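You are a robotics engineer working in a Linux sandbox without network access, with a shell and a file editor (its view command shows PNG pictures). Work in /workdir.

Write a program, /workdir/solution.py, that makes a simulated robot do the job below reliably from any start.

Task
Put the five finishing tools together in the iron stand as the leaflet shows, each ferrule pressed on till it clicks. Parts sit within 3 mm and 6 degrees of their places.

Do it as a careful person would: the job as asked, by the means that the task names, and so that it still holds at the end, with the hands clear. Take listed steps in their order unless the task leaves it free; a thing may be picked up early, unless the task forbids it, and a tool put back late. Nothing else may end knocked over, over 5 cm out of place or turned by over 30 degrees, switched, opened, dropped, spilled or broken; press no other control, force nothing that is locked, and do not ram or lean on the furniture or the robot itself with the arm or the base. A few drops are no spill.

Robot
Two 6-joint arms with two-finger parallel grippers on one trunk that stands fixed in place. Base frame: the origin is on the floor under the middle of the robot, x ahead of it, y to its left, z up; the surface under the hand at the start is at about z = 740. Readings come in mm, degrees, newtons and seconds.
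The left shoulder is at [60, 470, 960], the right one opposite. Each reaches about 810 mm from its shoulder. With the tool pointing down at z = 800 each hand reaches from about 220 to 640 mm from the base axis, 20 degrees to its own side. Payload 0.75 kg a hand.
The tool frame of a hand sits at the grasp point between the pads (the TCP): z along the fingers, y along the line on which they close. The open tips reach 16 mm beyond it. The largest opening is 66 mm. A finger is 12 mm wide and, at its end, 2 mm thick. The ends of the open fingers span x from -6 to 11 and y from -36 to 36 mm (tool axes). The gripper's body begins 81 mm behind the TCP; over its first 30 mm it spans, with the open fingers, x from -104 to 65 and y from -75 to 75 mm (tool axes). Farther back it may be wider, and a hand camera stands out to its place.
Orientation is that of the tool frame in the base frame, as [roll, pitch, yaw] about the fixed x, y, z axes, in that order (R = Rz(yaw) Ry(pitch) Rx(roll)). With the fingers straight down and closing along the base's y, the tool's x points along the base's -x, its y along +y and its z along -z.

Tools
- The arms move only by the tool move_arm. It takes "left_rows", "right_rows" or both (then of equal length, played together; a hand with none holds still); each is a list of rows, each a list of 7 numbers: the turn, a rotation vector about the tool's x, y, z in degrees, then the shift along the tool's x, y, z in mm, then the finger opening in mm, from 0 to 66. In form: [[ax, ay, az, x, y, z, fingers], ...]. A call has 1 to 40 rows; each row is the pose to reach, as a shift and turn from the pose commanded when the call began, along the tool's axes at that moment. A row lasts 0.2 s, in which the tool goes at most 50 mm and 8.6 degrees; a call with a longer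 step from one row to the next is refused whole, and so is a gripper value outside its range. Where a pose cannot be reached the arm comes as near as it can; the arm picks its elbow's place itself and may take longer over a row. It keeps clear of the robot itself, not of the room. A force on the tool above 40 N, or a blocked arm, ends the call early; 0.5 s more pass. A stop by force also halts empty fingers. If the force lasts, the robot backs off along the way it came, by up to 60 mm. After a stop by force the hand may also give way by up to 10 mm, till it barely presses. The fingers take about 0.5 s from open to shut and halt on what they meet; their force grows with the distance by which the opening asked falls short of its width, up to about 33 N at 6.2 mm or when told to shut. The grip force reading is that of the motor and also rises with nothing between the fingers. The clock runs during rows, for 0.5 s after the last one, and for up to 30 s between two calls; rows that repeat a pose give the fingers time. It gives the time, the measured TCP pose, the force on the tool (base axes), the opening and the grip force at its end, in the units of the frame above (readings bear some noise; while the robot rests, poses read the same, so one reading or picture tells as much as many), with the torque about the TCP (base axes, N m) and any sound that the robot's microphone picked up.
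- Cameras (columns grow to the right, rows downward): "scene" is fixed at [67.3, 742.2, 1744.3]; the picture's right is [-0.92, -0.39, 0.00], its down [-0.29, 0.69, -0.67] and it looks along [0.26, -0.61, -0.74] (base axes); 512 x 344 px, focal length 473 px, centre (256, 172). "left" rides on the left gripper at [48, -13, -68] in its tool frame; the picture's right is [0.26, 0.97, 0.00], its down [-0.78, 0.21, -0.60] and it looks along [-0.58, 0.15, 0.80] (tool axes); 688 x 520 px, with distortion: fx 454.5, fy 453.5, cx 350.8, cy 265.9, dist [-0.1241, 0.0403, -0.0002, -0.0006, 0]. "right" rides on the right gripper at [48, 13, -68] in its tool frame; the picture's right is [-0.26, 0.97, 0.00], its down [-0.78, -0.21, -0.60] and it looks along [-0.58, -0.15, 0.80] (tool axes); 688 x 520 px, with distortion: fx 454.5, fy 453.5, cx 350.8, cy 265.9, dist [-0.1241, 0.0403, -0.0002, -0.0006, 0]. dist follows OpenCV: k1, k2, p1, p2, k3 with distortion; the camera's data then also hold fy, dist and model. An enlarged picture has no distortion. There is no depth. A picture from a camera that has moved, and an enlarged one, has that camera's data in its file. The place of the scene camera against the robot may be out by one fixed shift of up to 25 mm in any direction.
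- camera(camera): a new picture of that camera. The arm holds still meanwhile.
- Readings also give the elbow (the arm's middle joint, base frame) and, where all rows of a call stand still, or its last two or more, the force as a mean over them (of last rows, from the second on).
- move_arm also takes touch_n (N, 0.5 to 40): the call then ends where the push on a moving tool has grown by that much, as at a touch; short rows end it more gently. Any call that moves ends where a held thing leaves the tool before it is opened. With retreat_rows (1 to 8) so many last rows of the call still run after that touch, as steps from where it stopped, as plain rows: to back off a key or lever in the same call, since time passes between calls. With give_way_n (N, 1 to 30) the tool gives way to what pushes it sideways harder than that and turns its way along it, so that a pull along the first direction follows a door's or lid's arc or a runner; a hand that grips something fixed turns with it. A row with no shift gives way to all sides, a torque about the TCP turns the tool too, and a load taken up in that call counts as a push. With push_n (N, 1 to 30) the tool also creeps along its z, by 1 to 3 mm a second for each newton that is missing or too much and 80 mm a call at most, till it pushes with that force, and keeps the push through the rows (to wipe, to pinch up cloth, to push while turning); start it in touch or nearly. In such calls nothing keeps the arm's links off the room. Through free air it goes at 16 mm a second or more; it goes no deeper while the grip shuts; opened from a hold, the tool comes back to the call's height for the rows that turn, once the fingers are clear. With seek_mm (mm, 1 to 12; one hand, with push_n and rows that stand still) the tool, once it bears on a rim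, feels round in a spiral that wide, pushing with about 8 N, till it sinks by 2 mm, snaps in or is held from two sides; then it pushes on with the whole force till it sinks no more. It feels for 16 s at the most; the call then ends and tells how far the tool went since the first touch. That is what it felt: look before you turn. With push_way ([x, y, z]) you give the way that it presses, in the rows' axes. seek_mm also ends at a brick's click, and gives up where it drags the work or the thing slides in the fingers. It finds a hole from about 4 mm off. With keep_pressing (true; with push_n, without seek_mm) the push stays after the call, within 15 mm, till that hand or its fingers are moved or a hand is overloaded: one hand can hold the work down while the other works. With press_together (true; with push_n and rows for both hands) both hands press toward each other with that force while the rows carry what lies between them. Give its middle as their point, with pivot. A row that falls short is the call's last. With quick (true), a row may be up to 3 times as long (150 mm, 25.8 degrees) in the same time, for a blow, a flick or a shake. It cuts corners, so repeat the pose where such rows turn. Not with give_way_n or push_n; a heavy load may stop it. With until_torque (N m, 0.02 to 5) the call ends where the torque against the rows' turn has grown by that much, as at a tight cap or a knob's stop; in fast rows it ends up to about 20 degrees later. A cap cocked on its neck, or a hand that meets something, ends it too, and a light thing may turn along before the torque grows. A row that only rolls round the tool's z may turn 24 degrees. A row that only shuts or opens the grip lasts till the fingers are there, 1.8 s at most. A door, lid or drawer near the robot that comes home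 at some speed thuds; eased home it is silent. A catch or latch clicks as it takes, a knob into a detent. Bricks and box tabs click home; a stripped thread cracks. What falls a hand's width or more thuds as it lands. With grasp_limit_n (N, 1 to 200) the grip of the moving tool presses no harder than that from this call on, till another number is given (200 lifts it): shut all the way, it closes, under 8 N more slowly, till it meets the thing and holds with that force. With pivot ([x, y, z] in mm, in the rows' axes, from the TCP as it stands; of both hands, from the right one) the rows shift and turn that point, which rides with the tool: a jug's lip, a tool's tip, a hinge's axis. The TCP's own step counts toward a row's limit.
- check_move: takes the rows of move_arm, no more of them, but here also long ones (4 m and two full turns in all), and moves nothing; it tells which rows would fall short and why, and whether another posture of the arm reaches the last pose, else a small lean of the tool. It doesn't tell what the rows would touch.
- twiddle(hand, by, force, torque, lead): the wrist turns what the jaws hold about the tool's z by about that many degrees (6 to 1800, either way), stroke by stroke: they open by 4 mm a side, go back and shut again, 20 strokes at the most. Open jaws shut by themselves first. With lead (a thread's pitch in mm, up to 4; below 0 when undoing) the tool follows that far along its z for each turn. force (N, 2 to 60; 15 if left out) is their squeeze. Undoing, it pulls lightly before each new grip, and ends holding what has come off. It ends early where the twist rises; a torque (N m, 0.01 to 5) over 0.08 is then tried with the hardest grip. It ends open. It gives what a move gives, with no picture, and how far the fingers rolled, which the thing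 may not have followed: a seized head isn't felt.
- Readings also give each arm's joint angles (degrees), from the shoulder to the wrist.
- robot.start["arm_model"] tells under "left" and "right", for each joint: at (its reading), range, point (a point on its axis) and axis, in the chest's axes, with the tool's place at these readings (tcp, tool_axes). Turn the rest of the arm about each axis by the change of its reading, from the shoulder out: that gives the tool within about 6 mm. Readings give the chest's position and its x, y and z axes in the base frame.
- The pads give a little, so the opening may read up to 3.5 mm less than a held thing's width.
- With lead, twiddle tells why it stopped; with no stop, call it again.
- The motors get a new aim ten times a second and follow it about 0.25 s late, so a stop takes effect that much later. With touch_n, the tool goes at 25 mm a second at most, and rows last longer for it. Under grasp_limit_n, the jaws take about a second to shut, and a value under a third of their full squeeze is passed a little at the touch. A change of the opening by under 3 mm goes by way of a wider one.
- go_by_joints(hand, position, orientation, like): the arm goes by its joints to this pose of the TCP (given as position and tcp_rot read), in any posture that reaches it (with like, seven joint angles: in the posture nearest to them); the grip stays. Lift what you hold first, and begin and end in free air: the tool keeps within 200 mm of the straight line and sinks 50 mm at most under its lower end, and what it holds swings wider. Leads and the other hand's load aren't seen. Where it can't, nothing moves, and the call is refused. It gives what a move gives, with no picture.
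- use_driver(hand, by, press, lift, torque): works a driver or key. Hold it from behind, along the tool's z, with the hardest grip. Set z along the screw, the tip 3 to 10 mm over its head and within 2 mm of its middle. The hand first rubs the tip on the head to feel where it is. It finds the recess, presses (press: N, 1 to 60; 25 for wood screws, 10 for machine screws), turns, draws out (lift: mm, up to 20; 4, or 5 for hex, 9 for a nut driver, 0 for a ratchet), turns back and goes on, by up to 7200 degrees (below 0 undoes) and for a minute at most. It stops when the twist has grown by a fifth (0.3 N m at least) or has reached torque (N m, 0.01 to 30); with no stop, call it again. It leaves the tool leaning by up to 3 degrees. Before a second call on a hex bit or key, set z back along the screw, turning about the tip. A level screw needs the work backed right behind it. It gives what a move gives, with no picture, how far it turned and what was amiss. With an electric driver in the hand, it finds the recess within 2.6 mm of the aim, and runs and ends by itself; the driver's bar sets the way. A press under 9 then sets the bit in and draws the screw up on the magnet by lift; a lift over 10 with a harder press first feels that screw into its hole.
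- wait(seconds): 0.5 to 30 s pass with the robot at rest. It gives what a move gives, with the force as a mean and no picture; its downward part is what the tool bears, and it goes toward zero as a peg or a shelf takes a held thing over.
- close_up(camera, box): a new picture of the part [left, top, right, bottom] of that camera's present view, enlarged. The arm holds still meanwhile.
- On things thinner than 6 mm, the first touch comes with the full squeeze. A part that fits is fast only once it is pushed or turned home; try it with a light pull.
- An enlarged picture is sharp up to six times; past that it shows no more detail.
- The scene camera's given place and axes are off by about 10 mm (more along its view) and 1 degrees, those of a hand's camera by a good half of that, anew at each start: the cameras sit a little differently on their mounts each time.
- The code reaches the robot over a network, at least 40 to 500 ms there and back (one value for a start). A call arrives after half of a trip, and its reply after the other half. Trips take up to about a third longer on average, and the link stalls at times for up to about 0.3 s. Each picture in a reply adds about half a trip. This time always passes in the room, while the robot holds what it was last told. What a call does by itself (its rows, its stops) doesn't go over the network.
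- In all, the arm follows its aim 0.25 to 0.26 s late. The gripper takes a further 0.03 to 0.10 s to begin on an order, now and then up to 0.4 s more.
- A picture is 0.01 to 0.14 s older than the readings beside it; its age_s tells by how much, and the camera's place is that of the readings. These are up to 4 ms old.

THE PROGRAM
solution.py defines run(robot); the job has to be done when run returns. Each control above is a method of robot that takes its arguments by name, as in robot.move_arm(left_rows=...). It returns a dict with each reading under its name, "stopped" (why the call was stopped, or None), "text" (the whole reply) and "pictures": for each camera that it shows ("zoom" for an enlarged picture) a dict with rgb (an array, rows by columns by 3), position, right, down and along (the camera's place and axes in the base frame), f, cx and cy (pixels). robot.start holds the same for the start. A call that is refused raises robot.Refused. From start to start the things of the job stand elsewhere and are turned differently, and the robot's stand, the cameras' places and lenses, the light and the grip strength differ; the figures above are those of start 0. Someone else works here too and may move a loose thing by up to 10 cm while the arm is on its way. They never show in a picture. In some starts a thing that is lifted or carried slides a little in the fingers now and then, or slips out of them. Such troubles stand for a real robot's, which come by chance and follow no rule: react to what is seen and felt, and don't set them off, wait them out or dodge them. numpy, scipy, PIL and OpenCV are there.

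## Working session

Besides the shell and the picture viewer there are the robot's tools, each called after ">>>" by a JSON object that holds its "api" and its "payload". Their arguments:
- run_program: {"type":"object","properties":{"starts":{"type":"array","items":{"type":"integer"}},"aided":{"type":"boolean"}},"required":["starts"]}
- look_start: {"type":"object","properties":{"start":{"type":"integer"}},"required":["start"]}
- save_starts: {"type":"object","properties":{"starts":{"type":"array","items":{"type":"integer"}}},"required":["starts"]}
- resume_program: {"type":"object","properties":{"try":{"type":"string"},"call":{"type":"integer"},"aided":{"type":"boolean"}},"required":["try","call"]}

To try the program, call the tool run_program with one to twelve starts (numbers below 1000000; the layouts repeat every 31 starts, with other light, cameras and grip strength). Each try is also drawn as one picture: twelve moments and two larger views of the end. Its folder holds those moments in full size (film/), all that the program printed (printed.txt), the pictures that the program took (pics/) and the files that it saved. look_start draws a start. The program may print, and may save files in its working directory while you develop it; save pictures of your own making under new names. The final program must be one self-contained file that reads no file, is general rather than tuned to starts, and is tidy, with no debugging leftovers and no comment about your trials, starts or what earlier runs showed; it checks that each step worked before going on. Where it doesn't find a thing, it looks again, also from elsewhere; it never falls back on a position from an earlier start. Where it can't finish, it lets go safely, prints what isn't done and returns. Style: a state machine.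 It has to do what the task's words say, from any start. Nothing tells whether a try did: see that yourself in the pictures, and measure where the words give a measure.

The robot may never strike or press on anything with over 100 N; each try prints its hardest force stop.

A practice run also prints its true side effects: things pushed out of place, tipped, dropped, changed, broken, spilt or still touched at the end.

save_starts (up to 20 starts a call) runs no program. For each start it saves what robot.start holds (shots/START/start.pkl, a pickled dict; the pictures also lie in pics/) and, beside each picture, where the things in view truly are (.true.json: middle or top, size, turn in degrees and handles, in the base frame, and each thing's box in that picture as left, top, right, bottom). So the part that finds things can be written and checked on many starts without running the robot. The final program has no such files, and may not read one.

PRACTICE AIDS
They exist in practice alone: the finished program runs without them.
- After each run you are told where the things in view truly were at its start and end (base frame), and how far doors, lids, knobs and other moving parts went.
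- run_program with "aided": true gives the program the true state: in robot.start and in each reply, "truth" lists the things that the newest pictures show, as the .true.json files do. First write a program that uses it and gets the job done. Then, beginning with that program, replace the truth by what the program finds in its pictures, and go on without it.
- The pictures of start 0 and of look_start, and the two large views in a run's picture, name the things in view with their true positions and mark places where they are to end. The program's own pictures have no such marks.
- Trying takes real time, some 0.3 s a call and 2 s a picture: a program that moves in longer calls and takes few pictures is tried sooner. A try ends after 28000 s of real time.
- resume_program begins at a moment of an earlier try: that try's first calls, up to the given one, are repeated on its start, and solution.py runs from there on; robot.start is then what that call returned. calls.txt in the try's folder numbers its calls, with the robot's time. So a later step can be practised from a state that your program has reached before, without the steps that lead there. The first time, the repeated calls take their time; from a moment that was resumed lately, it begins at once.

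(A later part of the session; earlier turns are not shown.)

```bash
cd /workdir; cat src/k_job.py
```

```text
# ---------------------------------------------------------------------------------------------------------------------
# The job, as a state machine: each state does its work and returns the next one
# ---------------------------------------------------------------------------------------------------------------------

# The leaflet's steps. A slot is a kind of part and the number of a socket.
STEPS = [[(HANDLE, k) for k in range(5)], [(FERRULE, k) for k in range(5)],
         *[[(HEADS[TOOLS[k][1]], k) for k in group] for group in ((0, 1, 2), (3, 4))]]
SLOTS = [slot for step in STEPS for slot in step]
SURVEY = [[(470, 70), (480, 230), (560, 130), (570, 320), (460, 410), (320, 380), (310, 220), (310, 60)],
          [(470, 40), (310, -30), (320, -210), (470, -210), (600, -230), (570, -60)]]
MOST_STATES, MOST_MISHAPS, MOST_SEARCHES, MOST_SHOVES, MOST_MENDS, MOST_REVIEWS = 700, 40, 3, 8, 5, 6


def slot_name(kind, k):
    return f"the {TOOLS[k][0]} tool's {kind.name}"


def suits(part, slot):
    return part.kind is slot[0] and (part.kind is not HANDLE or part.colour == COLOURS[slot[1]])


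def upright(T, origin):
    return pose(turn_onto(T[:3, 2], UP) @ T[:3, :3], origin)


class Job(Worker):
    def __init__(self, robot):
        super().__init__(robot)
        self.fitted = {}                            # the part in each slot that is filled
        self.faults = {}                            # what was amiss with each at its last check
        self.mends = dict.fromkeys(SLOTS, 0)
        self.shots = []                             # the pictures that the chart is carved from
        self.reachable = set()                      # the parts that are known not to get out of reach
        self.part = self.pick = None                # the part at hand and its grasp
        self.slot = self.turn = None                # where it is to go, and in which of the turns that look alike
        self.mishaps = self.searches = self.shoves = self.reviews = self.stand_doubts = 0

    def run(self):
        state = self.begin
        for _ in range(MOST_STATES):
            try:
                state = state()
            except (Mishap, self.robot.Refused):
                self.mishaps += 1
                state = self.recover if self.mishaps <= MOST_MISHAPS else None
            if state is None:
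                break
        self.finish()

    # What belongs where

    def planned_place(self, kind, k):
        height = HANDLE.seat + (kind.seat if kind is not HANDLE else 0)
        return self.world.stand.pose @ pose(None, (SOCKETS[k], 0, height))

    def bearers(self, kind, k):
        """The fitted parts under a slot, from the bottom up."""
        return [self.fitted[slot] for slot in SLOTS[:SLOTS.index((kind, k))] if slot[1] == k and slot in self.fitted]

    def place(self, kind, k):
        """Where a part belongs, given where the top of its bearer is."""
        T = self.planned_place(kind, k)
        for bearer in self.bearers(kind, k)[-1:]:
            T[:2, 3] = apply(bearer.pose, 2 * bearer.kind.shape.middle)[:2]
        return T

    def goal(self):
        return self.place(*self.slot) @ self.turn

    def loose(self):
        return [thing for thing in self.world.things if thing.loose]

    def candidates(self, slot):
        return sorted((part for part in self.loose() if suits(part, slot)), key=lambda part: not part.certain)

    def doubtful(self, part):
        return not part.certain or part.kind.name in HEADS and len(self.world.all(part.kind)) > 1

    def open_slots(self):
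        return [slot for slot in SLOTS if slot not in self.fitted]

    def missing(self):
        slots = self.open_slots()
        ferrules = sum(kind is FERRULE for kind, _ in slots)
        return [slot for slot in slots
                if sum(part.certain for part in self.candidates(slot)) < (ferrules if slot[0] is FERRULE else 1)]

    # Finding

    def begin(self):
        for hand in self.hands:
            hand.jump(PARKED)
        return self.survey

    def survey_view(self, thorough=False):
        shot = self.look(thorough)
        for head in [thing for thing in self.loose() if thing.kind.name in HEADS]:
            wanted = head.close_looks < 2 + thorough or thorough and self.doubtful(head)
            if wanted and head in self.world.things and shot.plainly_shows(head):
                self.study(head)
        return shot.shed()

    def survey(self):
        """Looks over the whole table with both hands, and charts it."""
        shots = []
        for hand, spots in zip(self.hands, SURVEY):
            self.use(hand)
            for spot in spots:
                q, cost = plan_view(hand, self.obstacles(), np.r_[spot, TABLE], 330, -UP)
                if np.isfinite(cost):
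                    self.travel(q)
                    shots.append(self.survey_view())
        self.shots = shots
        self.world.draw_chart(shots)
        return self.find_stand

    def find_stand(self):
        """Makes sure of the stand and of the end at which its label is."""
        world = self.world
        for attempt in range(12):
            if world.stand_known:
                world.anchor()
                return self.choose
            if world.stand:
                side = 1 if attempt % 2 else -1
                point = apply(world.stand.pose, [85 * side, 24 * side, 20])
                found = self.go_to_view(point, 260 + 10 * attempt, -UP - side * world.stand.pose[:3, 1])
            else:
                found = self.go_to_view(np.array([430 + 90 * (attempt % 2), 300 - 80 * (attempt // 2), TABLE]), 380)
            if found:
                self.look()
        return None

    def search_views(self):
        """Where to look for missing parts: at doubtful ones, round where one was last known to be, then all over."""
        for thing in self.loose():
            if self.doubtful(thing):
                yield thing.middle, 220, -UP
                yield thing.middle, 220, -UP - 0.7 * thing.pose[:3, 2] * [1, 1, 0] + [0.2, 0.2, 0]
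        if self.hint is not None:
            for step in ((0, 0), (0, 110), (-110, 0), (0, -110), (90, 0)):
                yield np.r_[self.hint[:2] + step, TABLE], 280, -UP
        slant = 0.35 * rz(2.1 * self.searches)[0]
        for spot in itertools.chain(*SURVEY):
            yield np.r_[spot, TABLE] - 90 * slant, 300, slant - UP

    def search(self):
        self.searches += 1
        shots = []
        for view in self.search_views():
            if self.missing() and self.go_to_view(*view):
                shots.append(self.survey_view(thorough=True))
        if not self.fitted:
            self.world.draw_chart(self.shots + shots)
        if not self.missing():
            self.searches = 0
        return self.choose

    # Choosing

    def best_pick(self, part, fits=NO_FIT, obstacles=None, count=3000):
        obstacles = obstacles or self.obstacles(part)
        if part.kind is FERRULE and part.pose[2, 2] < 0.5:      # either end of a lying one may become its top
            twins = [Thing(FERRULE, part.pose @ T) for T in (np.eye(4), pose(rx(np.pi), 2 * FERRULE.shape.middle))]
            part.local = min(twins, key=lambda twin: Pick(self.hands, obstacles, twin, fits, count).cost).pose
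        return Pick(self.hands, obstacles, part, fits, count + self.mishaps)

    def fitting_costs(self, slot, obstacles):
        return [fitting_costs(hand, obstacles, slot[0], self.place(*slot)) for hand in self.hands]

    def take(self, part, pick, slot=None):
        self.part, self.pick, self.slot = part, pick, slot if pick.width == part.kind.width else None
        return self.pick_up

    def choose(self):
        """Chooses the next part of the leaflet's present step, and the grasp for it."""
        world, slots = self.world, self.open_slots()
        if not slots:
            return self.review
        if not world.stand_known:
            return self.find_stand
        step = next([slot for slot in step if slot in slots] for step in STEPS if set(step) & set(slots))
        ready = [slot for slot in step if self.candidates(slot)]
        if self.missing() and self.searches < MOST_SEARCHES + 2 * (not ready):
            return self.search
        if not ready:
            return None
        state = self.fetch_early() if step[0][0] is HANDLE else None
        if state:
            return state
        options = []
        for slot in ready[:1] if step[0][0] is FERRULE else ready:
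            fits = self.fitting_costs(slot, self.obstacles())
            for part in self.candidates(slot):
                pick = self.best_pick(part, fits)
                options.append((pick.cost + 1.5 * (pick.hand is not self.hand), part, pick, slot))
                if options[-1][0] < 6:
                    return self.take(part, pick, slot)
        cost, part, pick, slot = min(options, key=lambda option: option[0])
        return self.take(part, pick, slot) if cost < 16 else self.work_free(part, slot)

    def fetch_early(self):
        """Takes up a part that will be out of reach once the tools stand in the way."""
        tools = [Thing(kind, self.planned_place(kind, k)) for kind, k in STEPS[0] + STEPS[2]]
        for part in self.loose():
            if part.kind is not HANDLE and part.certain and part not in self.reachable:
                stays = [thing for thing in self.world.things if thing.kind is not HANDLE and thing is not part]
                later = Obstacles(stays + tools[:5 if part.kind is FERRULE else 8], self.world.chart)
                if part.relays < 2 and self.best_pick(part, obstacles=later).cost > 15 + 4 * part.relays:
                    state = self.work_free(part, None)
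                    if state:
                        return state
                self.reachable.add(part)
        return None

    def work_free(self, part, slot):
        """Takes up a part that is hard to get at, or first a neighbour that is in the way, or pushes it aside."""
        pick = self.best_pick(part, count=12000)
        hardship = pick.cost - 4 * part.relays
        for other in sorted(self.loose(), key=lambda other: norm(other.middle - part.middle))[1:4]:
            if hardship > 18 and other.relays < 3 and norm(other.middle - part.middle) < 140:
                without = self.best_pick(part, obstacles=self.obstacles(part, other), count=12000)
                if without.cost < min(pick.cost - 5, 35) and self.best_pick(other).cost < min(pick.cost, 35):
                    return self.take(other, self.best_pick(other))
        if hardship + 2 * len(part.failed_grips) > 25 and self.shoves < MOST_SHOVES:
            shove = Shove(self.hands, self.obstacles(part), part, 30000 + self.shoves)
            if shove.cost < hardship - 3:
                self.part, self.pick, self.slot = part, shove, None
                return self.shove
        return self.take(part, pick, slot) if pick.cost < HOPELESS else None

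    # Handling

    def pick_up(self):
        self.turn = None
        self.grip(self.part, self.pick)
        self.rise(8, 35)
        return self.weigh_up

    def shove(self):
        self.shoves, self.searches = self.shoves + 1, 0
        self.push_aside(self.part, self.pick)
        self.look()
        return self.choose

    def weigh_up(self):
        """Sees how the part lies in the hand, and whether it can be fitted so."""
        part = self.part
        if part.kind.name in HEADS:
            self.study(part)
        if part.kind.name not in HEADS or part.misses:
            self.look()
        if part.misses > 1 and part.relays < 3:
            self.slot = None
        return self.fit if self.choose_turn() < 7 + 5 * part.relays else self.relay

    def choose_turn(self):
        """Chooses in which of its like turns the held part is best fitted, and tells the cost of that."""
        part = self.part
        if not self.slot or not suits(part, self.slot):
            return np.inf
        turns = alike(part.kind, np.eye(4))
        tools = self.place(*self.slot) @ turns @ inv(part.local)
        costs = gripping_cost(self.hand, self.obstacles(), tools, part.kind.width, 0.0)
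        self.turn = turns[costs.argmin()]
        return costs.min() + max(blindness(self.hand, part.kind, inv(part.local)) - 2.5, 0)

    def relay(self):
        """Sets the part down where it can be taken up better, unless it can be fitted as well straight away."""
        part, now = self.part, self.obstacles()
        things = [thing for thing in self.world.things if not thing.holder]
        later = Obstacles(things + [Thing(HANDLE, self.planned_place(*slot)) for slot in STEPS[0]], self.world.chart)
        slot = next(slot for slot in self.open_slots() + SLOTS if suits(part, slot))
        cost, rest = plan_relay(self.hands, self.hand, now, later, part.kind, inv(part.local),
                                self.fitting_costs(slot, now))
        if self.choose_turn() < cost + 3:
            return self.fit
        part.relays, self.turn = part.relays + 1, None
        if rest is None:
            self.put_back()
        else:
            self.set_down(rest)
        self.look()
        return self.choose

    def fit(self):
        """Carries the part over its place and enters it."""
        part, held = self.part, self.part.local
        self.travel(self.hand.joints(shifted(self.goal(), (part.kind.depth + 20) * UP) @ inv(held)))
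        if not (self.look().fits.get(self.world.stand) or self.fitted or self.stand_doubts):
            return self.doubt_stand
        if part.turned_from(held):
            raise Mishap("the held part has shifted")
        self.enter(self.goal)
        return self.seat

    def doubt_stand(self):
        """Looks whether the empty stand is still where it was. If not, puts the part back and finds it anew."""
        stand = self.world.stand
        self.stand_doubts += 1
        for aside in (-70, 70):
            if self.go_to_view(stand.middle + [aside, 0, 0], 360) and self.look().fits.get(stand):
                return self.fit
        self.turn = None
        self.put_back()
        self.world.forget(stand)
        return self.choose

    def depth(self):
        """How deep the held part is in its place, or over it; minus infinity where it is elsewhere."""
        off = None if self.turn is None else (self.part.pose - self.goal())[:3, 3]
        return self.part.kind.depth - off[2] if off is not None and norm(off[:2]) < 6 else -np.inf

    def seat(self):
        self.push_home(self.goal)
        if self.depth() < self.part.kind.safe_depth and not self.part.clicked:
            raise Mishap("the part sticks")
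        return self.release

    def release(self):
        """Leaves the part in its place. All but a ferrule sink home by their own weight."""
        part, left = self.part, self.part.kind.depth - self.depth()
        T = upright(part.pose, self.goal()[:3, 3])
        proud = part.kind is FERRULE and not part.clicked
        self.fitted[self.slot], self.turn = part, None
        self.let_go(shifted(T, proud * np.clip(left, 0, 10) * UP), 6 if proud or left > 2.5 else 1.5, fitted=True)
        return self.check

    # Checking

    def fault(self, slot):
        """What is amiss with a fitted part, if anything."""
        part = self.fitted[slot]
        off = inv(self.planned_place(*slot)) @ part.pose
        if norm(off[:2, 3]) > 5 or off[2, 2] < 0.98 or off[2, 3] > part.kind.depth - 1:
            return "out"
        home = part.clicked or self.mends[slot] > 1 and off[2, 3] < 0.8       # a click may go unheard
        if not home if part.kind is FERRULE else off[2, 3] > 3:
            return "high"
        if part.kind.fold and abs(wrap(heading(off[:2, 0]), 2 * np.pi / part.kind.fold)) > 3 * DEG:
            return "turned"
        return None

    def inspect(self, slot):
        """Looks at a fitted part from where the hand is, and tells its fault."""
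        part = self.fitted[slot]
        seen = self.look().fits.get(part)
        if part.kind is not HANDLE or not seen:
            seen = self.look_closely(part.middle, 40).fits.get(part) or seen
        return self.fault(slot) if seen else "out"

    def check(self):
        """Looks whether the part sits as it should. What is in doubt from close by is judged anew from above."""
        slot = self.slot
        part, fault = self.fitted[slot], self.inspect(slot)
        sidelong = part.kind.fold and unit(self.hand.camera()[:3, 3] - part.middle)[2] < 0.35
        for side in (-0.6, 0.6, 0):
            toward = side * self.world.stand.pose[:3, 1] - UP
            if (sidelong or fault == "out") and self.go_to_view(part.middle, 200, toward):
                self.world.put(part, upright(part.pose, (*self.place(*slot)[:2, 3], part.pose[2, 3])), 3, fitted=True)
                fault, sidelong = self.inspect(slot), False
        self.faults[slot] = fault
        if fault == "out":
            self.hint = part.middle
            self.world.forget(self.fitted.pop(slot))
        elif fault and self.mends[slot] < MOST_MENDS:
            return self.mend
        return self.choose

    def mend(self):
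        """Takes a fitted part again where it sits, to push it home or to turn it right."""
        slot = self.slot
        part = self.part = self.fitted[slot]
        self.mends[slot] += 1
        goal = nearest_alike(part.kind, self.place(*slot), part.pose)
        obstacles, grasps = self.obstacles(part, *self.bearers(*slot)), part.kind.grasps.reshape(-1, 4, 4)
        costs = np.array([sum(gripping_cost(hand, obstacles, T @ grasps, part.kind.width, 0) for T in (part.pose, goal))
                          + blindness(hand, part.kind, grasps) + part.kind.fouling.ravel() for hand in self.hands])
        costs += aversion(part, part.pose @ grasps)
        if not np.isfinite(costs.min()):
            return self.choose
        which, best = np.unravel_index(costs.argmin(), costs.shape)
        width = part.kind.width
        self.grip(part, SimpleNamespace(hand=self.hands[which], grasp=grasps[best], width=width, span=width))
        del self.fitted[slot]
        self.turn = inv(self.place(*slot)) @ goal
        self.look_closely(part.middle, 36)
        if part.kind.fold:
            start, weights = part.pose, np.diag(1 / tolerance(1.2, 1.5, 2, 1))
            change = gap(start, shifted(self.goal(), UP * max(part.kind.depth - self.depth(), 1.5)))
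            for share in np.linspace(0, 1, int(norm(change[3:]) / (7 * DEG)) + 2)[1:]:
                self.steer(nudged(start, share * change) @ inv(part.local), part.local[:3, 3], weights, 6)
        return self.seat

    def review(self):
        """Looks over all five tools once more."""
        self.reviews += 1
        for slot in SLOTS[-5:]:
            head = self.fitted[slot]
            if self.go_to_view(head.middle, 200):
                self.look()
                self.look_closely(head.middle, 40)
            if (head.misses > 1 or self.fault(slot)) and self.mends[slot] < MOST_MENDS and self.reviews < MOST_REVIEWS:
                self.slot = slot
                return self.check
        return None

    # When things go wrong

    def recover(self):
        """Gets clear after a mishap and takes stock."""
        hand, part, world = self.hand, self.hand.load, self.world
        if part and self.depth() > (-25 if hand.slipped else part.kind.safe_depth):
            return self.release
        if hand.slipped:
            self.hint, hand.load = part.middle, None
            world.forget(part)
        elif part:
            part.troubles += 1
            self.rise(8, 35)
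            self.slot = self.slot if part.troubles % 2 else None
            return self.weigh_up
        if hand.opening < 10:
            self.verify(hand.set_fingers(30))
        self.back_off()
        self.look()
        for thing in self.loose():
            if thing.misses > 1:
                world.forget(thing)
        return self.check if self.slot in self.fitted else self.choose if self.shots else self.survey

    def finish(self):
        """Lets go of whatever is held, takes the hands clear and tells what is not done."""
        for _ in range(3):
            try:
                if self.hand.load and self.depth() > self.part.kind.safe_depth:
                    self.release()
                elif self.hand.load and not self.hand.slipped:
                    self.put_back()
                self.hand.load = None
                self.use(self.hands[0])
                self.travel(WITHDRAWN)
                break
            except (Mishap, self.robot.Refused):
                continue
        undone = [slot_name(*slot) for slot in SLOTS if slot not in self.fitted or self.faults.get(slot)]
        if undone:
            print("Not done:", ", ".join(undone))


def run(robot):
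    Job(robot).run()
```

```bash
cd /workdir; cat src/j_skill.py
```

```text
# ---------------------------------------------------------------------------------------------------------------------
# Skills: looking, travelling, picking up, setting down and fitting, with one hand at a time
# ---------------------------------------------------------------------------------------------------------------------

class Mishap(Exception):
    """Something went otherwise than planned, so the job takes stock anew."""


ROUGH, FAIR = tolerance(2, 2.5, 3, 4), tolerance(0.9, 0.8, 1.8, 2.5)
HOVER, DIP, MOST_DIPS = 2.9, 4.2, 12        # a part is lined up so high over a mouth, then aimed so deep below it


def excess(error):
    """The largest share of a weighted miss: aside, in height, in tilt or in turn."""
    return max(norm(error[:2]), abs(error[2]), norm(error[3:5]), abs(error[5]))


def squared(kind, tool, T):
    """The pose that a part at T takes when the fingers shut on it: centred between them, and square to them."""
    local = inv(tool) @ T
    axis = local[:3, 2]
    grip = local[:3, 3] + axis * np.clip((PINCH - local[:3, 3]) @ axis, 0, 2 * kind.shape.middle[2])
    return tool @ pose(turn_onto(axis, unit(axis * [1, 0, 1])), grip * [1, 0, 1]) @ pose(None, -grip) @ local


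def likeliest_spot(misses, capture):
    """How far aside of its believed place a mouth is best sought, given the spots at which dips have missed it."""
    spots = np.dstack(np.meshgrid(*[np.linspace(-3, 3, 31) * capture] * 2))
    chance = (1 + (norm(spots) / (0.8 * capture)) ** 2) ** -2.5
    for miss in misses:
        chance *= 1 - 0.7 * np.exp(-(norm(spots - miss) / capture) ** 4)
    return np.r_[spots.reshape(-1, 2)[cv2.GaussianBlur(chance, (0, 0), 4).argmax()], 0]


class Worker:
    def __init__(self, robot):
        self.robot = robot
        self.world = World(robot)
        self.hands = self.world.hands
        self.hand = self.hands[0]
        self.hint = None            # where something was last known to be before it went missing

    def obstacles(self, *without):
        return Obstacles([thing for thing in self.world.things if not thing.holder and thing not in without],
                         self.world.chart)

    # Looking

    def look(self, thorough=False):
        side = self.hand.side
        shot = self.world.digest(self.hand, self.robot.camera(camera=side)["pictures"][side])
        self.world.discover(shot, thorough)
        return shot

    def look_closely(self, point, radius):
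        """Takes an enlarged picture of so many mm round a point, as far as that is in view."""
        hand, lens = self.hand, self.hand.lens
        point = apply(inv(hand.camera()), point)
        half = np.clip(radius * lens.focal[0] / max(point[2], 40) / lens.size[1], 0.09, 0.4) * lens.size
        middle = np.clip(lens.project(point), half, lens.size - half)
        box = np.rint([*middle - half, *middle + half]).astype(int).tolist()
        return self.world.digest(hand, self.robot.close_up(camera=hand.side, box=box)["pictures"]["zoom"])

    def study(self, head):
        """Looks closely at a head to tell its motif. Tells whether it is still taken to be what it was."""
        kind = head.kind
        shot = self.look_closely(head.middle, 36)
        if head in self.world.things:
            self.world.identify(shot, head)
        return head in self.world.things and head.kind is kind

    def go_to_view(self, point, distance, toward=-UP):
        """Brings the camera of the handier hand to where it sees a point. Tells whether one could."""
        obstacles = self.obstacles()
        hands = [self.hand] if self.hand.load else self.hands
        views = [(*plan_view(hand, obstacles, point, distance, unit(toward)), hand) for hand in hands]
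        q, cost, hand = min(views, key=lambda view: view[1] + 1.0 * (view[2] is not self.hand))
        if np.isfinite(cost):
            self.use(hand)
            self.travel(q, None if hand.load else OPEN)
        return np.isfinite(cost)

    # Moving

    def verify(self, done):
        """Raises a mishap where a move was stopped or the load is gone."""
        hand = self.hand
        if not done:
            hand.regain(10 * (hand.tool()[2, :3] if hand.load else -UP))
            raise Mishap("the move was stopped")
        if hand.slipped:
            raise Mishap("the part slipped out")

    def use(self, hand):
        if hand is not self.hand:
            self.travel(PARKED)
            self.hand = hand

    def travel(self, q, opening=None):
        hand = self.hand
        balls = gripper_balls(max(hand.width, opening or 0))
        if hand.load:
            balls = np.r_[balls, load_balls(hand.load.kind, hand.load.local)]
        path = plan_path(hand, self.obstacles(), q, balls) if within_limits(q) else None
        if path is None:
            raise Mishap("there is no way")
        legs = [[via] for via, before in zip(path, [hand.q, *path]) if norm(via - before) > 1e-6]
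        if opening is not None and len(legs) > 1 and opening != hand.opening:
            self.verify(hand.follow(legs[:1]))
            legs = legs[1:]
        hand.opening = hand.opening if opening is None else opening
        self.verify(hand.follow(legs))

    def glide(self, tool):
        """Goes straight to a tool pose near by."""
        start = self.hand.tool()
        path = self.hand.joints(np.array([nudged(start, gap(start, tool) * share) for share in (1 / 3, 2 / 3, 1)]))
        if not within_limits(path, -2 * DEG).all():
            raise Mishap("that is out of reach")
        self.verify(self.hand.follow([path], 12))

    def miss(self, tool, point):
        """The nudge about a point (tool frame) that would bring the tool to a pose."""
        return gap(self.hand.tool() @ pose(None, point), tool @ pose(None, point))

    def steer(self, tool, point, weights, tries):
        """Nudges the tool till its weighted miss of a pose is small."""
        hand, distances = self.hand, []
        for _ in range(tries):
            error = weights @ self.miss(tool, point)
            if excess(error) < 1:
                return
            distances.append(norm(self.miss(tool, point)[:3]))
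            if len(distances) > 2 and min(distances[-3:]) > max(5, 0.7 * distances[-3]):
                hand.trim = np.zeros(6)
                raise Mishap("the hand is held up")
            self.verify(hand.nudge(cheapest_change(weights @ hand.motion(apply(hand.tool(), point)), error)))

    def approach(self, tool, point, way, stations, tolerances=ROUGH):
        """Closes in on a tool pose along a direction, making good the miss at each of some distances short of it."""
        for left in stations:
            via = shifted(tool, -way * left)
            if norm(self.miss(via, point)[:3]) > 7:
                self.glide(via)
            self.steer(via, point, np.diag(1 / (ROUGH if left else tolerances)), 4 if left else 10)

    def back_off(self):
        start = self.hand.tool()
        for distance in (7, 20, BACK_OFF):
            if within_limits(self.hand.joints(backed(start, distance))):
                self.glide(backed(start, distance))

    def rise(self, *heights):
        start = self.hand.tool()
        for height in heights:
            if within_limits(self.hand.joints(shifted(start, height * UP))):
                self.glide(shifted(start, height * UP))

    # Picking up and setting down

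    def room_at(self, tool, obstacles, opening):
        """The room that is left at a tool pose and on the way to it."""
        way = np.array([backed(tool, distance) for distance in (0, 10, 22, 37)])
        return obstacles.room(way, gripper_balls(opening)).min()

    def widest(self, tool, part, narrowest):
        """As wide an opening as leaves room."""
        obstacles, lowest = self.obstacles(part), headroom(tool, gripper_balls(0)) - 1
        for opening in narrowest + np.array([12, 8, 4]):
            if self.room_at(tool, obstacles, opening) > 3 and headroom(tool, gripper_balls(opening)) > lowest:
                return opening
        return narrowest

    def confirm(self, part, grasp, planned):
        """Looks whether a part is still where its grasp was planned."""
        self.hint = part.middle
        if not (self.look().fits.get(part) or self.look_closely(part.middle, 45).fits.get(part)):
            part.misses += 1
            raise Mishap("the part is not to be seen")
        drift = gap(planned, part.pose @ grasp)
        if norm(drift[:3]) > 5 or norm(drift[3:]) > 7 * DEG:
            part.failed_grips = part.failed_grips[:-1]
            raise Mishap("the part has moved")

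    def grip(self, part, pick):
        """Goes to a part, makes sure that it is still there and shuts the fingers on it."""
        self.use(pick.hand)
        hand, kind, planned = self.hand, part.kind, part.pose @ pick.grasp
        part.failed_grips.append(planned)
        opening = self.widest(planned, part, pick.span + 6)
        room = self.room_at(planned, self.obstacles(part), opening)
        self.travel(hand.joints(backed(planned, BACK_OFF)), opening)
        self.confirm(part, pick.grasp, planned)
        if kind.name in HEADS and part.loose and not self.study(part):
            raise Mishap("it is another head")
        clear = np.clip(22 - apply(inv(pick.grasp), kind.shape.corners)[:, 2].min(), 8, BACK_OFF)
        self.approach(part.pose @ pick.grasp, PINCH, planned[:3, 2], [clear])
        self.confirm(part, pick.grasp, planned)
        tool = part.pose @ pick.grasp
        if self.room_at(tool, self.obstacles(part), opening) < min(room, 0) - 4:
            raise Mishap("something is in the way")
        tool = shifted(tool, UP * max(0, 0.3 - headroom(tool, gripper_balls(pick.width))))
        stations = [left for left in (18, 5) if left < clear - 4] + [0]
        self.approach(tool, PINCH, tool[:3, 2], stations, kind.grip_tolerance)
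        self.verify(hand.set_fingers(0))
        if abs(hand.width + 1.5 - pick.width) > min(3.5, 0.4 * pick.width):
            self.verify(hand.set_fingers(opening))
            raise Mishap("the fingers missed the part")
        hand.load, part.source = part, part.source if part.fitted else part.pose
        self.world.put(part, squared(kind, hand.tool(), part.pose), 1.5, holder=hand)

    def push_aside(self, part, shove):
        """Slides a part over the table with the shut fingers."""
        self.use(shove.hand)
        hand, planned = self.hand, part.pose @ shove.grasp
        self.travel(hand.joints(backed(planned, BACK_OFF)), 30)
        self.look()
        start = part.pose @ shove.grasp
        if part.misses or norm(gap(planned, start)[:3]) > 5:
            raise Mishap("the part has moved")
        self.verify(hand.set_fingers(1))
        self.approach(start, PINCH, start[:3, 2], [25, 8, 0], FAIR)
        self.hint = apply(shove.result, part.kind.shape.middle)
        self.world.forget(part)
        way = unit(shove.stroke)
        self.approach(shifted(start, shove.stroke), PINCH, way, np.arange(0, norm(shove.stroke), 6)[::-1])
        self.glide(shifted(hand.tool(), 4 * (UP - way)))
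        self.back_off()
        self.verify(hand.set_fingers(30))

    def let_go(self, T, give, fitted=False):
        hand, part = self.hand, self.hand.load
        opening = self.widest(hand.tool(), part, hand.width + 7.5)
        hand.load = None
        self.world.put(part, T, give, fitted=fitted)
        self.hint = part.middle
        self.verify(hand.set_fingers(opening))
        self.back_off()

    def set_down(self, rest):
        """Lowers the held part onto the table till it goes no farther, and lets go of it."""
        hand, part, held = self.hand, self.hand.load, self.hand.load.local
        tool = lambda: rest @ inv(part.local)
        off = lambda: part.middle - apply(rest, part.kind.shape.middle)
        self.travel(hand.joints(shifted(tool(), 22 * UP)))
        self.look()
        if part.turned_from(held):
            raise Mishap("the held part has shifted")
        low = min(headroom(tool(), gripper_balls(hand.width)), 0)
        self.approach(shifted(tool(), -low * UP), apply(part.local, part.kind.shape.middle), -UP, (8, 2.5))
        for _ in range(3):
            if off()[2] + low < -0.5 or self.press(tool(), off()[2] + low + 1.5, FAIR) < 0.5:
                break
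        self.let_go(shifted(rest, off() * [1, 1, 0]), 2.5)

    def put_back(self):
        """Sets the held part down where it came from, or else wherever it can be let go of."""
        hand, part, obstacles = self.hand, self.hand.load, self.obstacles()
        cost = gripping_cost(hand, obstacles, part.source[None] @ inv(part.local), hand.width, -2)[0]
        self.set_down(part.source if np.isfinite(cost) else lowest_pose(hand, obstacles, part))

    def press(self, tool, step, tolerances):
        """Pushes the held part down by a step, on the upright line through a tool pose. Tells how far it went."""
        hand, part = self.hand, self.hand.load
        before = part.pose[2, 3]
        error = self.miss(tool, part.local[:3, 3])
        error[2] = -step
        J = hand.motion(part.pose[:3, 3])
        self.verify(hand.nudge(cheapest_change(J / tolerances[:, None], error / tolerances), False))
        return before - part.pose[2, 3]

    # Fitting

    def look_at_joint(self, mouth):
        """Looks how the held part stands to the mouth that it is to enter."""
        part, held = self.hand.load, self.hand.load.local
        radius = 22 if part.kind is FERRULE else 40
        if part.kind is HANDLE or not self.look_closely(mouth[:3, 3] + 0.3 * radius * UP, radius).fits.get(part):
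            self.look()
        if part.misses > 2 or part.turned_from(held):
            raise Mishap("the held part has shifted")

    def enter(self, place):
        """Lines the held part up just over its place and dips it, time and again, till it goes in."""
        hand, part = self.hand, self.hand.load
        kind = part.kind
        tolerances = tolerance(0.22 + 0.44 * kind.capture, 1.9, 2, 2.5 if kind.fold else 15)
        mouth = lambda: place() @ pose(None, kind.depth * UP)
        tool = lambda shift: shifted(mouth(), shift) @ inv(part.local)
        off = lambda: (part.pose - mouth())[:3, 3]
        self.approach(tool(0 * UP), part.local[:3, 3], -UP, [11])
        if kind is FERRULE:
            self.look_at_joint(mouth())
        self.approach(tool(0 * UP), part.local[:3, 3], -UP, [5])
        misses = []
        for _ in range(MOST_DIPS):
            self.look_at_joint(mouth())
            aside = likeliest_spot(misses, kind.capture)
            dip = hand.motion(part.pose[:3, 3])[:3, 1]          # the shoulder alone dips the most steadily
            weights = np.diag(1 / tolerances)
            weights[:2, 2] = -dip[:2] / dip[2] / tolerances[:2]
            self.steer(tool(aside + dip / dip[2] * HOVER), part.local[:3, 3], weights, 10)
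            self.verify(hand.nudge(np.eye(6)[1] * -(off()[2] + DIP) / dip[2], False))
            spot = off()[:2]
            if off()[2] > -2 and (norm(spot - aside[:2]) < 1.3 * kind.capture or abs(off()[2]) > 1):
                self.press(tool(np.r_[spot, 0]), 3.5, tolerances / [1, 1, 2, 1, 1, 1])
            if off()[2] < -2:
                return
            misses.append(spot)
            self.verify(hand.nudge(np.eye(6)[1] * (HOVER + 0.5 - off()[2]) / dip[2], False))
        raise Mishap("the part does not go in")

    def push_home(self, place):
        """Pushes the held part down till it sits, and a ferrule till it has clicked."""
        hand, part = self.hand, self.hand.load
        tolerances = tolerance(0.6, 0.8, 1.2, 0.8 if part.kind.fold else 8)
        left = lambda: (part.pose - place())[2, 3]
        extra, clicks = 0.0, hand.clicks
        for _ in range(16):
            went = self.press(place() @ inv(part.local), np.clip(left() + 2.5, 2.5, 5) + extra, tolerances)
            part.clicked |= hand.clicks > clicks
            extra += 2 * (went < 0.7)
            sits = part.clicked if part.kind is FERRULE else left() < 2 and went < 0.7
            if sits or extra > 8 or left() < -3:
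                break
        self.verify(hand.nudge(np.zeros(6), False))
        part.clicked |= hand.clicks > clicks
```

```bash
cd /workdir; cat src/i_plan.py
```

```text
# ---------------------------------------------------------------------------------------------------------------------
# Planning: free room, postures, grasps and paths
# ---------------------------------------------------------------------------------------------------------------------

PARKED = np.array([0, -15, 105, 0, 90, 0]) * DEG
WITHDRAWN = np.array([-55, -15, 105, 0, 90, 0]) * DEG       # the left arm, where it leaves the work in plain view
BACK_OFF = 55.0
RELAY_COST, HOPELESS = 8.0, 85.0
NO_FIT = np.full((2, 12, 2, len(HEADINGS)), np.inf)


def cell_of(spots):
    cells = np.clip((spots - MAP_CORNER + 0.5).astype(int), 0, np.array(MAP_SIZE) - 1)
    return cells[..., 0] * MAP_SIZE[1] + cells[..., 1]


class Obstacles:
    """The table, the leaning leaflets behind it and everything on it, as upright prisms."""

    def __init__(self, things, chart):
        self.wall = chart.wall
        heights = np.zeros(MAP_SIZE, np.uint8)
        pieces = [apply(thing.pose, piece) for thing in things for piece in thing.kind.shape.pieces]
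        for piece in sorted(pieces, key=lambda piece: piece[:, 2].max()):
            outline = cv2.convexHull(np.round((piece[:, :2] - MAP_CORNER)[:, ::-1] * 8).astype(np.int32))
            top = LEVELS[np.searchsorted(LEVELS[:-1], piece[:, 2].max() - TABLE - 0.7)]
            cv2.fillConvexPoly(heights, outline, int(top), cv2.LINE_8, 3)
        heights = np.maximum(heights, chart.clutter)
        self.levels = np.intersect1d(LEVELS, np.flatnonzero(np.bincount(heights.ravel()))).astype(np.float32)
        self.gaps = np.zeros((heights.size, len(self.levels)), np.float16)
        for k, top in enumerate(self.levels):
            self.gaps[:, k] = signed_distance(heights >= top).ravel()

    def distance(self, points):
        height = points[..., 2] - TABLE
        result = 0.97 * self.wall.ravel()[cell_of(points[..., :2] - height[..., None] * [0.24, 0])].astype(float)
        low = height < self.levels.max(initial=-100) + 80
        if low.any():
            aside = self.gaps[cell_of(points[low][:, :2])].astype(np.float32)
            above = height[low][:, None].astype(np.float32) - self.levels
            outside = np.sqrt((np.maximum(aside, 0) ** 2 + np.maximum(above, 0) ** 2).min(1))
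            result[low] = np.minimum(result[low], outside + np.maximum(aside, above).min(1, initial=0))
        return result

    def room(self, tools, balls):
        """How much room is left round balls (x, y, z, radius) that ride with the tool, at each tool pose."""
        return (self.distance(apply(tools, balls[:, :3])) - balls[:, 3]).min(-1)


def headroom(tools, balls):
    """The same for the table."""
    return (tools[..., 2, :3] @ balls[:, :3].T + tools[..., 2, 3:] - balls[:, 3]).min(-1) - TABLE


def load_balls(kind, local):
    """Balls that enclose a part held at a pose in the tool's frame."""
    corners = np.concatenate([step for piece in kind.shape.pieces
                              for step in np.linspace(piece, np.roll(piece, 1, 0), 7)])
    points = corners[np.unique(np.round(corners / 4), axis=0, return_index=True)[1]]
    middle = np.linspace(corners[:, 2].min(), corners[:, 2].max(), 9)[1:-1]
    radius = kind.width / 2
    return np.r_[np.c_[apply(local, points), np.zeros(len(points))],
                 np.c_[apply(local, middle[:, None] * UP), np.full(len(middle), radius)]]


def strain(q):
    """The cost of postures near a joint's limit, near full stretch or near a straight wrist."""
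    inside = np.minimum(q - LOWEST, HIGHEST - q) / DEG
    cost = (np.maximum(0, 1 - inside / [15, 7, 30, 25, 25, 15]) ** 2).sum(-1) * 3 + 0.15 * abs(q[..., 3])
    return np.where((inside > 2).all(-1), cost, np.inf)


def backed(tools, distance):
    return tools @ pose(None, (0, 0, -distance))


def reach_cost(hand, obstacles, tools, opening, least):
    """The cost of bringing the fingers to each tool pose: posture and room, there and on the way in."""
    low = headroom(tools, gripper_balls(max(opening - 7, 0)))
    cost = np.where(low > -1.3, strain(hand.joints(tools)) + 2 * np.exp(-np.maximum(low, -2) / 1.2), np.inf)
    able = np.isfinite(cost)
    others = [strain(hand.joints(T)) for T in (backed(tools[able], BACK_OFF), shifted(tools[able], 35 * UP))]
    cost[able] += 0.2 * sum(others)
    room = np.full(cost.shape, np.inf)
    balls = gripper_balls(opening)
    for distance in (0, 10, 22, 37, BACK_OFF):
        able = np.isfinite(cost) & (room > least)
        room[able] = np.minimum(room[able], obstacles.room(backed(tools[able], distance), balls) + 0.01 * distance)
    tightness = 6 * np.exp(-np.maximum(room, 0.5) / 1.5) + 12 * np.maximum(0.5 - room, 0)
    return np.where(room > least, cost + tightness, np.inf)


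def gripping_cost(hand, obstacles, tools, width, least):
    """The same for gripping, with fingers that do not point upward; closing out of level costs extra."""
    able = (tools[..., 2, 2] < 0.15) & (abs(tools[..., 2, 1]) < 0.72)
    cost = np.full(able.shape, np.inf)
    cost[able] = reach_cost(hand, obstacles, tools[able], width + 6, least) + 10 * tools[able][:, 2, 1] ** 2
    return cost


def blindness(hand, kind, grasps):
    """The cost of a poor view of a held part's lower end. That of a handle is hidden when seen along its axis;
    the other parts need a finer aim, which suffers when it is seen across the axis."""
    cameras = grasps @ hand.mount
    across = 1 - unit(apply(grasps, PINCH) - cameras[..., :3, 3])[..., 2] ** 2
    pixels = hand.lens.project(inv(cameras)[..., :3, 3])
    unseen = np.clip(1 - np.minimum(pixels, hand.lens.size - pixels).min(-1) / 55, 0, 1)
    return 12 * unseen + (1.5 * np.exp(-across / 0.03) if kind is HANDLE else 2.5 * across)


def fitting_costs(hand, obstacles, kind, goal):
    """The cost of fitting a part with each of its listed grasps, at the best of the turns that look alike."""
    cost = gripping_cost(hand, obstacles, goal @ kind.grasps, kind.width, 0.5) + blindness(hand, kind, kind.grasps)
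    step = len(HEADINGS) // kind.fold if kind.fold else 1
    return np.min([np.roll(cost, k, -1) for k in range(0, len(HEADINGS), step)], axis=0) + kind.fouling


def aversion(part, tools):
    """The cost of tool poses that are turned much like those at which a part could not be taken."""
    return sum(4 * np.exp(6 * (np.trace(inv(failed) @ tools, axis1=1, axis2=2) - 4)) for failed in part.failed_grips)


def restable(kind, grasps):
    """Whether a part that is held so can be set down without the gripper meeting the table."""
    rests = np.concatenate([alike(kind, rest)[::1 if kind.fold else 4] for rest in kind.rests[:-1]])
    return headroom(rests[:, None] @ grasps, gripper_balls(kind.width - 1)).max(0) > -1.3


class Pick:
    """The best grasp of a part, counting what it then costs to fit it or to set it down again.
    It is sought at random, and in a tight place ever more closely round the best finds."""

    def __init__(self, hands, obstacles, part, fits=NO_FIT, count=3000):
        self.cost, self.hand, self.obstacles, self.part = np.inf, None, obstacles, part
        relay_cost = RELAY_COST + 4 * part.relays
        for hand, fit in zip(hands, fits):
            self.search(hand, part.kind, fit, relay_cost, count)
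        for hand, fit in zip(hands, NO_FIT):
            if part.kind.name in HEADS and self.cost > relay_cost + 6:
                self.search(hand, TANGS[part.kind.name], fit, relay_cost + 5, count)

    def search(self, hand, kind, fit, relay_cost, count):
        T, chance = self.part.pose, np.random.default_rng(count)
        tilt, side = chance.uniform(0, 1.25, count), chance.normal(heading(T[:3, 3] - hand.base[:3, 3]), 0.8, count)
        way = (spin(2, side) @ spin(1, np.pi - tilt))[:, :3, 2] @ T[:3, :3]
        cant = chance.choice([0, 0, 0.3, 0.7], count) * chance.uniform(-1, 1, count)
        roll = chance.integers(0, 2, count) * np.pi + cant
        angles = np.c_[np.arccos(-way[:, 2]), roll, np.arctan2(way[:, 1], way[:, 0])]
        for blur in np.array([12, 8, 5, 3, 1]) * DEG:
            best = self.best_of(angles, 2 * blur, hand, kind, fit, relay_cost)
            if self.cost < relay_cost + 2 or not len(best):
                break
            angles = chance.normal(best.repeat(60, 0), blur)

    def best_of(self, angles, apart, hand, kind, fit, relay_cost):
        """Keeps the best of some grasps, each given by its lean, roll and heading. Tells good ones that lie apart."""
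        lean, roll, around = angles.T
        flip, cant = (np.cos(roll) < 0).astype(int), wrap(roll, np.pi)
        grasps = kind.grasp(lean, roll, around)
        tools, askew = self.part.pose @ grasps, abs(grasps[:, 2, 1])
        row = abs(lean[:, None] - kind.leans).argmin(1)
        onward = fit[row, flip, np.round(around / HEADINGS[1]).astype(int) % len(HEADINGS)] + 25 * abs(cant)
        relay = relay_cost + 3 * abs(lean - kind.natural_lean)
        direct = (abs(lean - kind.leans[row]) < 4 * DEG) & (onward < relay)
        onward = np.where(direct, onward, relay) + 10 * askew + aversion(self.part, tools)
        able = (lean > kind.lean_range[0]) & (lean < kind.lean_range[1]) & (askew < kind.most_askew)
        spans, costs = kind.width + 3.5 * np.digitize(askew, [0.08, 0.3]), np.full(len(angles), np.inf)
        for span in np.unique(spans):
            some = np.flatnonzero(able & (spans == span) & (onward < min(self.cost, costs.min() + 3)))
            least = max(-10, 0.5 - self.cost / 12)
            costs[some] = gripping_cost(hand, self.obstacles, tools[some], span, least) + onward[some]
            some = some[costs[some].argsort()]
            some, costs[some[150:]] = some[:150], np.inf
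            square = kind.grasp(lean[some], flip[some] * np.pi, around[some])
            costs[some[kind.fouls(square, kind.width + 0.8) | kind.fouls(grasps[some], span + 4)]] = np.inf
            costs[some] += 25 * ~(direct[some] | restable(kind, square))
        order = costs.argsort()
        k = order[0]
        if costs[k] < self.cost:
            self.cost, self.hand, self.grasp, self.width, self.span = costs[k], hand, grasps[k], kind.width, spans[k]
        best = order[np.sort(np.unique(np.round(angles[order] / apart), axis=0, return_index=True)[1])[:16]]
        return angles[best[np.isfinite(costs[best])]]


class Shove:
    """The best of many random strokes of the shut fingers over the table that push a part to where it can be taken."""

    STEP, LONGEST, LIFT = 2.0, 80, 2.5

    def __init__(self, hands, obstacles, part, count=30000):
        self.cost, self.obstacles, self.part = np.inf, obstacles, part
        self.body = load_balls(part.kind, np.eye(4))
        outcomes = {}
        for hand in hands:
            for cost, tool, stroke, T in self.strokes(hand, count):
                key = (*np.round(apply(T, 30 * UP)[:2] / 8), round(heading((T @ inv(part.pose))[:2, 0]) / 0.25))
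                cost -= 0.15 * min(obstacles.distance(apply(T, part.kind.grip * UP)[None])[0] - 45, 0)
                outcomes[key] = min(outcomes.get(key, (np.inf,)), (cost, hand, tool, stroke, T), key=lambda way: way[0])
        for cost, hand, tool, stroke, T in sorted(outcomes.values(), key=lambda way: way[0])[:150]:
            cost += 0.4 * self.scatter(tool, stroke) if cost + RELAY_COST < self.cost else np.inf
            if cost + RELAY_COST < self.cost:
                cost += min(Pick(hands, obstacles, Thing(part.kind, T), count=1500).cost, 30 - 0.1 * norm(stroke))
                if cost < self.cost:
                    self.cost, self.hand, self.stroke, self.result = cost, hand, stroke, T
                    self.grasp = inv(part.pose) @ tool

    def starts(self, hand, count):
        """Tool poses just over the table beside the part, with their costs."""
        part, chance = self.part, np.random.default_rng(count)
        side = chance.normal(heading(part.middle - hand.base[:3, 3]), 0.7, count)
        tools = spin(2, side) @ spin(1, np.pi - chance.uniform(0, 1.1, count)) @ spin(2, chance.uniform(-3, 3, count))
        aside = chance.uniform(-1, 1, (count, 3)) * (part.kind.shape.radius + 15)
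        tools[:, :3, 3] = part.middle + aside - tools[:, :3, :3] @ PINCH
        tools[:, 2, 3] += self.LIFT - headroom(tools, gripper_balls(0))
        tools = tools[abs(self.contact(tools, part.pose)[0] + 7) < 4.5]
        for distance in (8, 18):
            tools = tools[self.contact(backed(tools, distance), part.pose)[0] < -2.5]
        costs = reach_cost(hand, self.obstacles, tools, 0, 1.0)
        chosen = np.flatnonzero(np.isfinite(costs))[:500]
        return tools[chosen], costs[chosen]

    def strokes(self, hand, count):
        """Feasible strokes: the cost of each, the tool's pose at its start, its shift, and the part's pose after it."""
        part, body, obstacles = self.part, self.body, self.obstacles
        tools, costs = (np.repeat(each, 20, 0) for each in self.starts(hand, count))
        ways = np.tile(level(circle(1, 20), 0), (len(tools) // 20, 1))
        poses = np.tile(part.pose, (len(tools), 1, 1))
        able = np.flatnonzero((self.contact(tools, poses)[1] * ways).sum(1) > 0)
        tight = min(obstacles.room(part.pose, body), 0) - 3
        for length in np.arange(1, self.LONGEST / self.STEP + 1) * self.STEP:
            now = spin(2, np.zeros(len(able)), ways[able] * length) @ tools[able]
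            depth, normal, point = self.contact(now, poses[able])
            poses[able] = self.pushed(poses[able], depth, normal, point, ways[able])
            fine = np.where(depth > 0, abs(normal[:, 2]) < 0.75, (depth > -1) | (length < 18))
            fine &= (obstacles.room(now, gripper_balls(0)) > 1) & (obstacles.room(poses[able], body) > tight)
            fine &= np.isfinite(strain(hand.joints(now)))
            for k in able[fine & (depth > 0)] if length % 6 == 0 else ():
                yield 0.2 * costs[k] + 0.02 * length, tools[k], ways[k] * length, poses[k].copy()
            able = able[fine]

    def scatter(self, tool, stroke):
        """By how many mm the outcomes of a stroke differ if the part lies a little to one side or the other."""
        way, corners = unit(stroke), self.part.kind.shape.corners
        poses = np.array([shifted(self.part.pose, aside * np.cross(UP, way)) for aside in (-2.5, 2.5)])
        for length in np.arange(0, norm(stroke), self.STEP) + self.STEP:
            poses = self.pushed(poses, *self.contact(np.array([shifted(tool, way * length)] * 2), poses), way)
        return max(norm(apply(poses[0], corners) - apply(poses[1], corners)).max() - 8, 0)

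    def contact(self, tools, poses):
        """How deep the shut fingers reach into the part's balls, and the normal and the place of that touch."""
        body = self.body
        centres = apply(inv(tools) @ poses, body[:, :3])
        beyond = centres @ SHUT_FINGERS[:, :3].T + SHUT_FINGERS[:, 3]
        depths = body[:, 3] - np.where(beyond.max(-1) > 0, norm(np.maximum(beyond, 0)), beyond.max(-1))
        rows, deepest = np.arange(len(tools)), depths.argmax(1)
        normals = unit(np.exp(np.minimum(beyond[rows, deepest], 20) / 1.5) @ SHUT_FINGERS[:, :3])
        points = centres[rows, deepest] - normals * body[deepest, 3:]
        turned = lambda vectors: np.einsum("nij,nj->ni", tools[:, :3, :3], vectors)
        return depths[rows, deepest], turned(normals), turned(points) + tools[:, :3, 3]

    def pushed(self, poses, depths, normals, points, ways):
        """How the part slides and turns on the table as fingers that hardly slip push it out of their way."""
        kind = self.part.kind
        pivots = apply(poses, kind.shape.middle * (1.4 if kind.name in HEADS else 1))
        along = unit(unit(normals * [1, 1, 0]) + ways)
        moves = along * (np.maximum(depths, 0) / np.maximum((along * normals).sum(1), 0.5))[:, None]
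        levers = np.cross(UP, points - pivots) / (0.7 * kind.shape.radius)
        turns = (levers * moves).sum(1) / (1 + norm(levers) ** 2)
        shifts = moves - levers * turns[:, None]
        return spin(2, turns / (0.7 * kind.shape.radius), pivots + shifts) @ spin(2, 0 * turns, -pivots) @ poses


def cheapest(cost, count):
    """A mask of the few lowest finite costs."""
    return np.isfinite(cost) & (cost <= np.partition(cost.ravel(), count - 1)[count - 1])


def free_spots(obstacles, count):
    """Places on the table, within reach of the hands, with room round them."""
    spots = np.array([(x, y) for x in range(260, 500, 15) for y in range(-240, 300, 15)], float)
    room = obstacles.gaps[cell_of(spots), 0].astype(float)
    score = np.minimum(room, 60) - 0.03 * abs(spots[:, 1]) - 0.02 * abs(spots[:, 0] - 350)
    for k in range(count):
        spot = spots[score.argmax()]
        if k == 0 or score.max() > 20:
            yield spot
        score[norm(spots - spot) < 70] = 0


def resting_costs(hand, obstacles, kind, rests, grasps):
    """The cost of each grasp at each pose on the table, for each of the turns that look alike."""
    turns = alike(kind, np.eye(4))
    tools = rests[:, None, None] @ turns[:, None] @ grasps
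    skew = abs(tools[..., 2, 1]) + (tools[..., 2, 2] > -0.2)
    able = skew < skew.min(1, keepdims=True) + 0.1
    able[:, np.arange(len(turns)) % 3 > 0] &= len(turns) < len(HEADINGS) or kind.name in HEADS
    cost = np.full(able.shape, np.inf)
    cost[able] = gripping_cost(hand, obstacles, tools[able], kind.width, 1.0)
    return cost


def lowest_pose(hand, obstacles, part):
    """The lowest pose over a free spot that a held part can be brought to, however it hangs in the fingers."""
    tools = np.array([spin(2, heading(spot - hand.base[:2, 3]) + side, (*spot, 0)) @ spin(1, tilt) @ spin(2, roll)
                      for spot in free_spots(obstacles, 8) for side in (-0.6, 0, 0.6)
                      for tilt in np.arange(108, 205, 4) * DEG for roll in (0, np.pi)])
    tools[:, 2, 3] -= headroom(tools, np.r_[gripper_balls(hand.width), load_balls(part.kind, part.local)])
    poses = tools @ part.local
    heights = apply(poses, part.kind.shape.middle)[:, 2]
    return poses[(gripping_cost(hand, obstacles, tools, hand.width, 1.0) + 2 * heights).argmin()]


def plan_relay(hands, hand, now, later, kind, grasp, fits):
    """Where to set a held part down, so that a hand can fit it later: the cost, and the part's pose."""
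    head = kind.name in HEADS
    rests = np.array([spin(2, turn, (*spot, 0)) @ rest for spot in free_spots(now, 8)
                      for rest in kind.rests[:-1] for turn in (HEADINGS[::3] if head else [0])])
    down = resting_costs(hand, now, kind, rests, grasp[None])[..., 0]
    able = np.isfinite(down.min(1))
    if not able.any():
        return np.inf, None
    rests, down = rests[able], down[able]
    tools = kind.rests[0] @ alike(kind, np.eye(4))[:, None, None, None] @ kind.grasps
    skew = (abs(tools[..., 2, 1]) + (tools[..., 2, 2] > -0.2)).min(0)
    distinct = np.arange(len(HEADINGS)) < len(HEADINGS) // (kind.fold or len(HEADINGS))
    onward = np.full(len(rests), 20.0)
    for other, fit in zip(hands, fits):
        chosen = cheapest(np.where(distinct, fit + 10 * skew ** 2, np.inf), 6)
        cost = resting_costs(other, later, kind, rests, kind.grasps[chosen]).min(1) + fit[chosen]
        onward = np.minimum(onward, cost.min(1, initial=np.inf))
    best = (down.min(1) + onward).argmin()
    return down[best].min() + onward[best], alike(kind, rests[best])[down[best].argmin()]


def plan_view(hand, obstacles, point, distance, toward):
    """A posture from which the camera sees a point between the fingers, about along a direction; and its cost."""
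    tilt, side, roll = np.meshgrid(np.arange(-32, 81, 8) * DEG, np.arange(-75, 76, 25) * DEG, np.arange(-2, 3) * 0.7)
    radial = heading(point - hand.base[:3, 3])
    tools = (spin(2, radial + side, point) @ spin(1, np.pi - tilt) @ spin(2, roll)).reshape(-1, 4, 4)
    eye = hand.mount[:3, 3]
    sight = unit(np.array([6, 0, 28]) - eye)
    tools = tools @ pose(None, -eye - distance * sight)
    q = hand.joints(tools)
    cost = 0.2 * strain(q) + 8 * (1 - tools[:, :3, :3] @ sight @ toward) + 0.1 * norm(q - hand.q)
    able = np.isfinite(cost)
    balls = gripper_balls(OPEN)
    room = np.minimum(obstacles.room(tools[able], balls), headroom(tools[able], balls))
    cost[able] += np.where(room > 15, 0, np.inf)
    best = np.where(np.isfinite(cost), cost, np.inf).argmin()
    return q[best], cost[best] if np.isfinite(cost[best]) else np.inf


def plan_path(hand, obstacles, goal, balls):
    """Joint waypoints to a posture, as low as leaves room; near its ends the path may be as tight as they are."""
    def room(q):
        tools = hand.frames(q)[-1]
        return np.minimum(obstacles.room(tools, balls), headroom(tools, balls)), tools[..., :3, 3]

    ends = np.array([hand.q, goal])
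    end_room, end_points = room(ends)

    def shortfall(a, b):
        left, points = room(np.linspace(a, b, int(abs(b - a) @ [55, 55, 40, 20, 20, 10]) + 3))
        wanted = (end_room - 2 + 0.12 * norm(points[:, None] - end_points)).min(1, initial=14)
        return max((wanted - left).max(), 0)

    def raised(q):
        T = hand.tool(q)
        inward = unit((hand.base - T)[:3, 3] * [1, 1, 0])
        steps = [(30, 0), (60, 0), (95, 0), (95, 50), (135, 0), (135, 60), (190, 60), (190, 140)]
        vias = [(up + back / 2, hand.joints(shifted(T, up * UP + back * inward))) for up, back in steps]
        return [(0, q, 0)] + [(cost, via, shortfall(q, via)) for cost, via in vias if within_limits(via)]

    pairs = sorted(itertools.product(raised(hand.q), raised(goal)), key=lambda pair: pair[0][0] + pair[1][0])
    best = (np.inf, None)
    for detour in (0, 0.3, 0.6, 1):
        for (_, a, short_a), (_, b, short_b) in pairs[::-4 if detour else 1]:
            if max(short_a, short_b) < best[0]:
                middle = (a + b) / 2
                middle[1:5] += detour * (PARKED - middle)[1:5]
                path = [a, middle, b] if detour else [a, b]
                short = max(short_a, short_b, *map(shortfall, path, path[1:]))
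                best = min(best, (short, [*path, goal]), key=lambda option: option[0])
                if short == 0:
                    return best[1]
    return best[1] if best[0] < 10 else None
```

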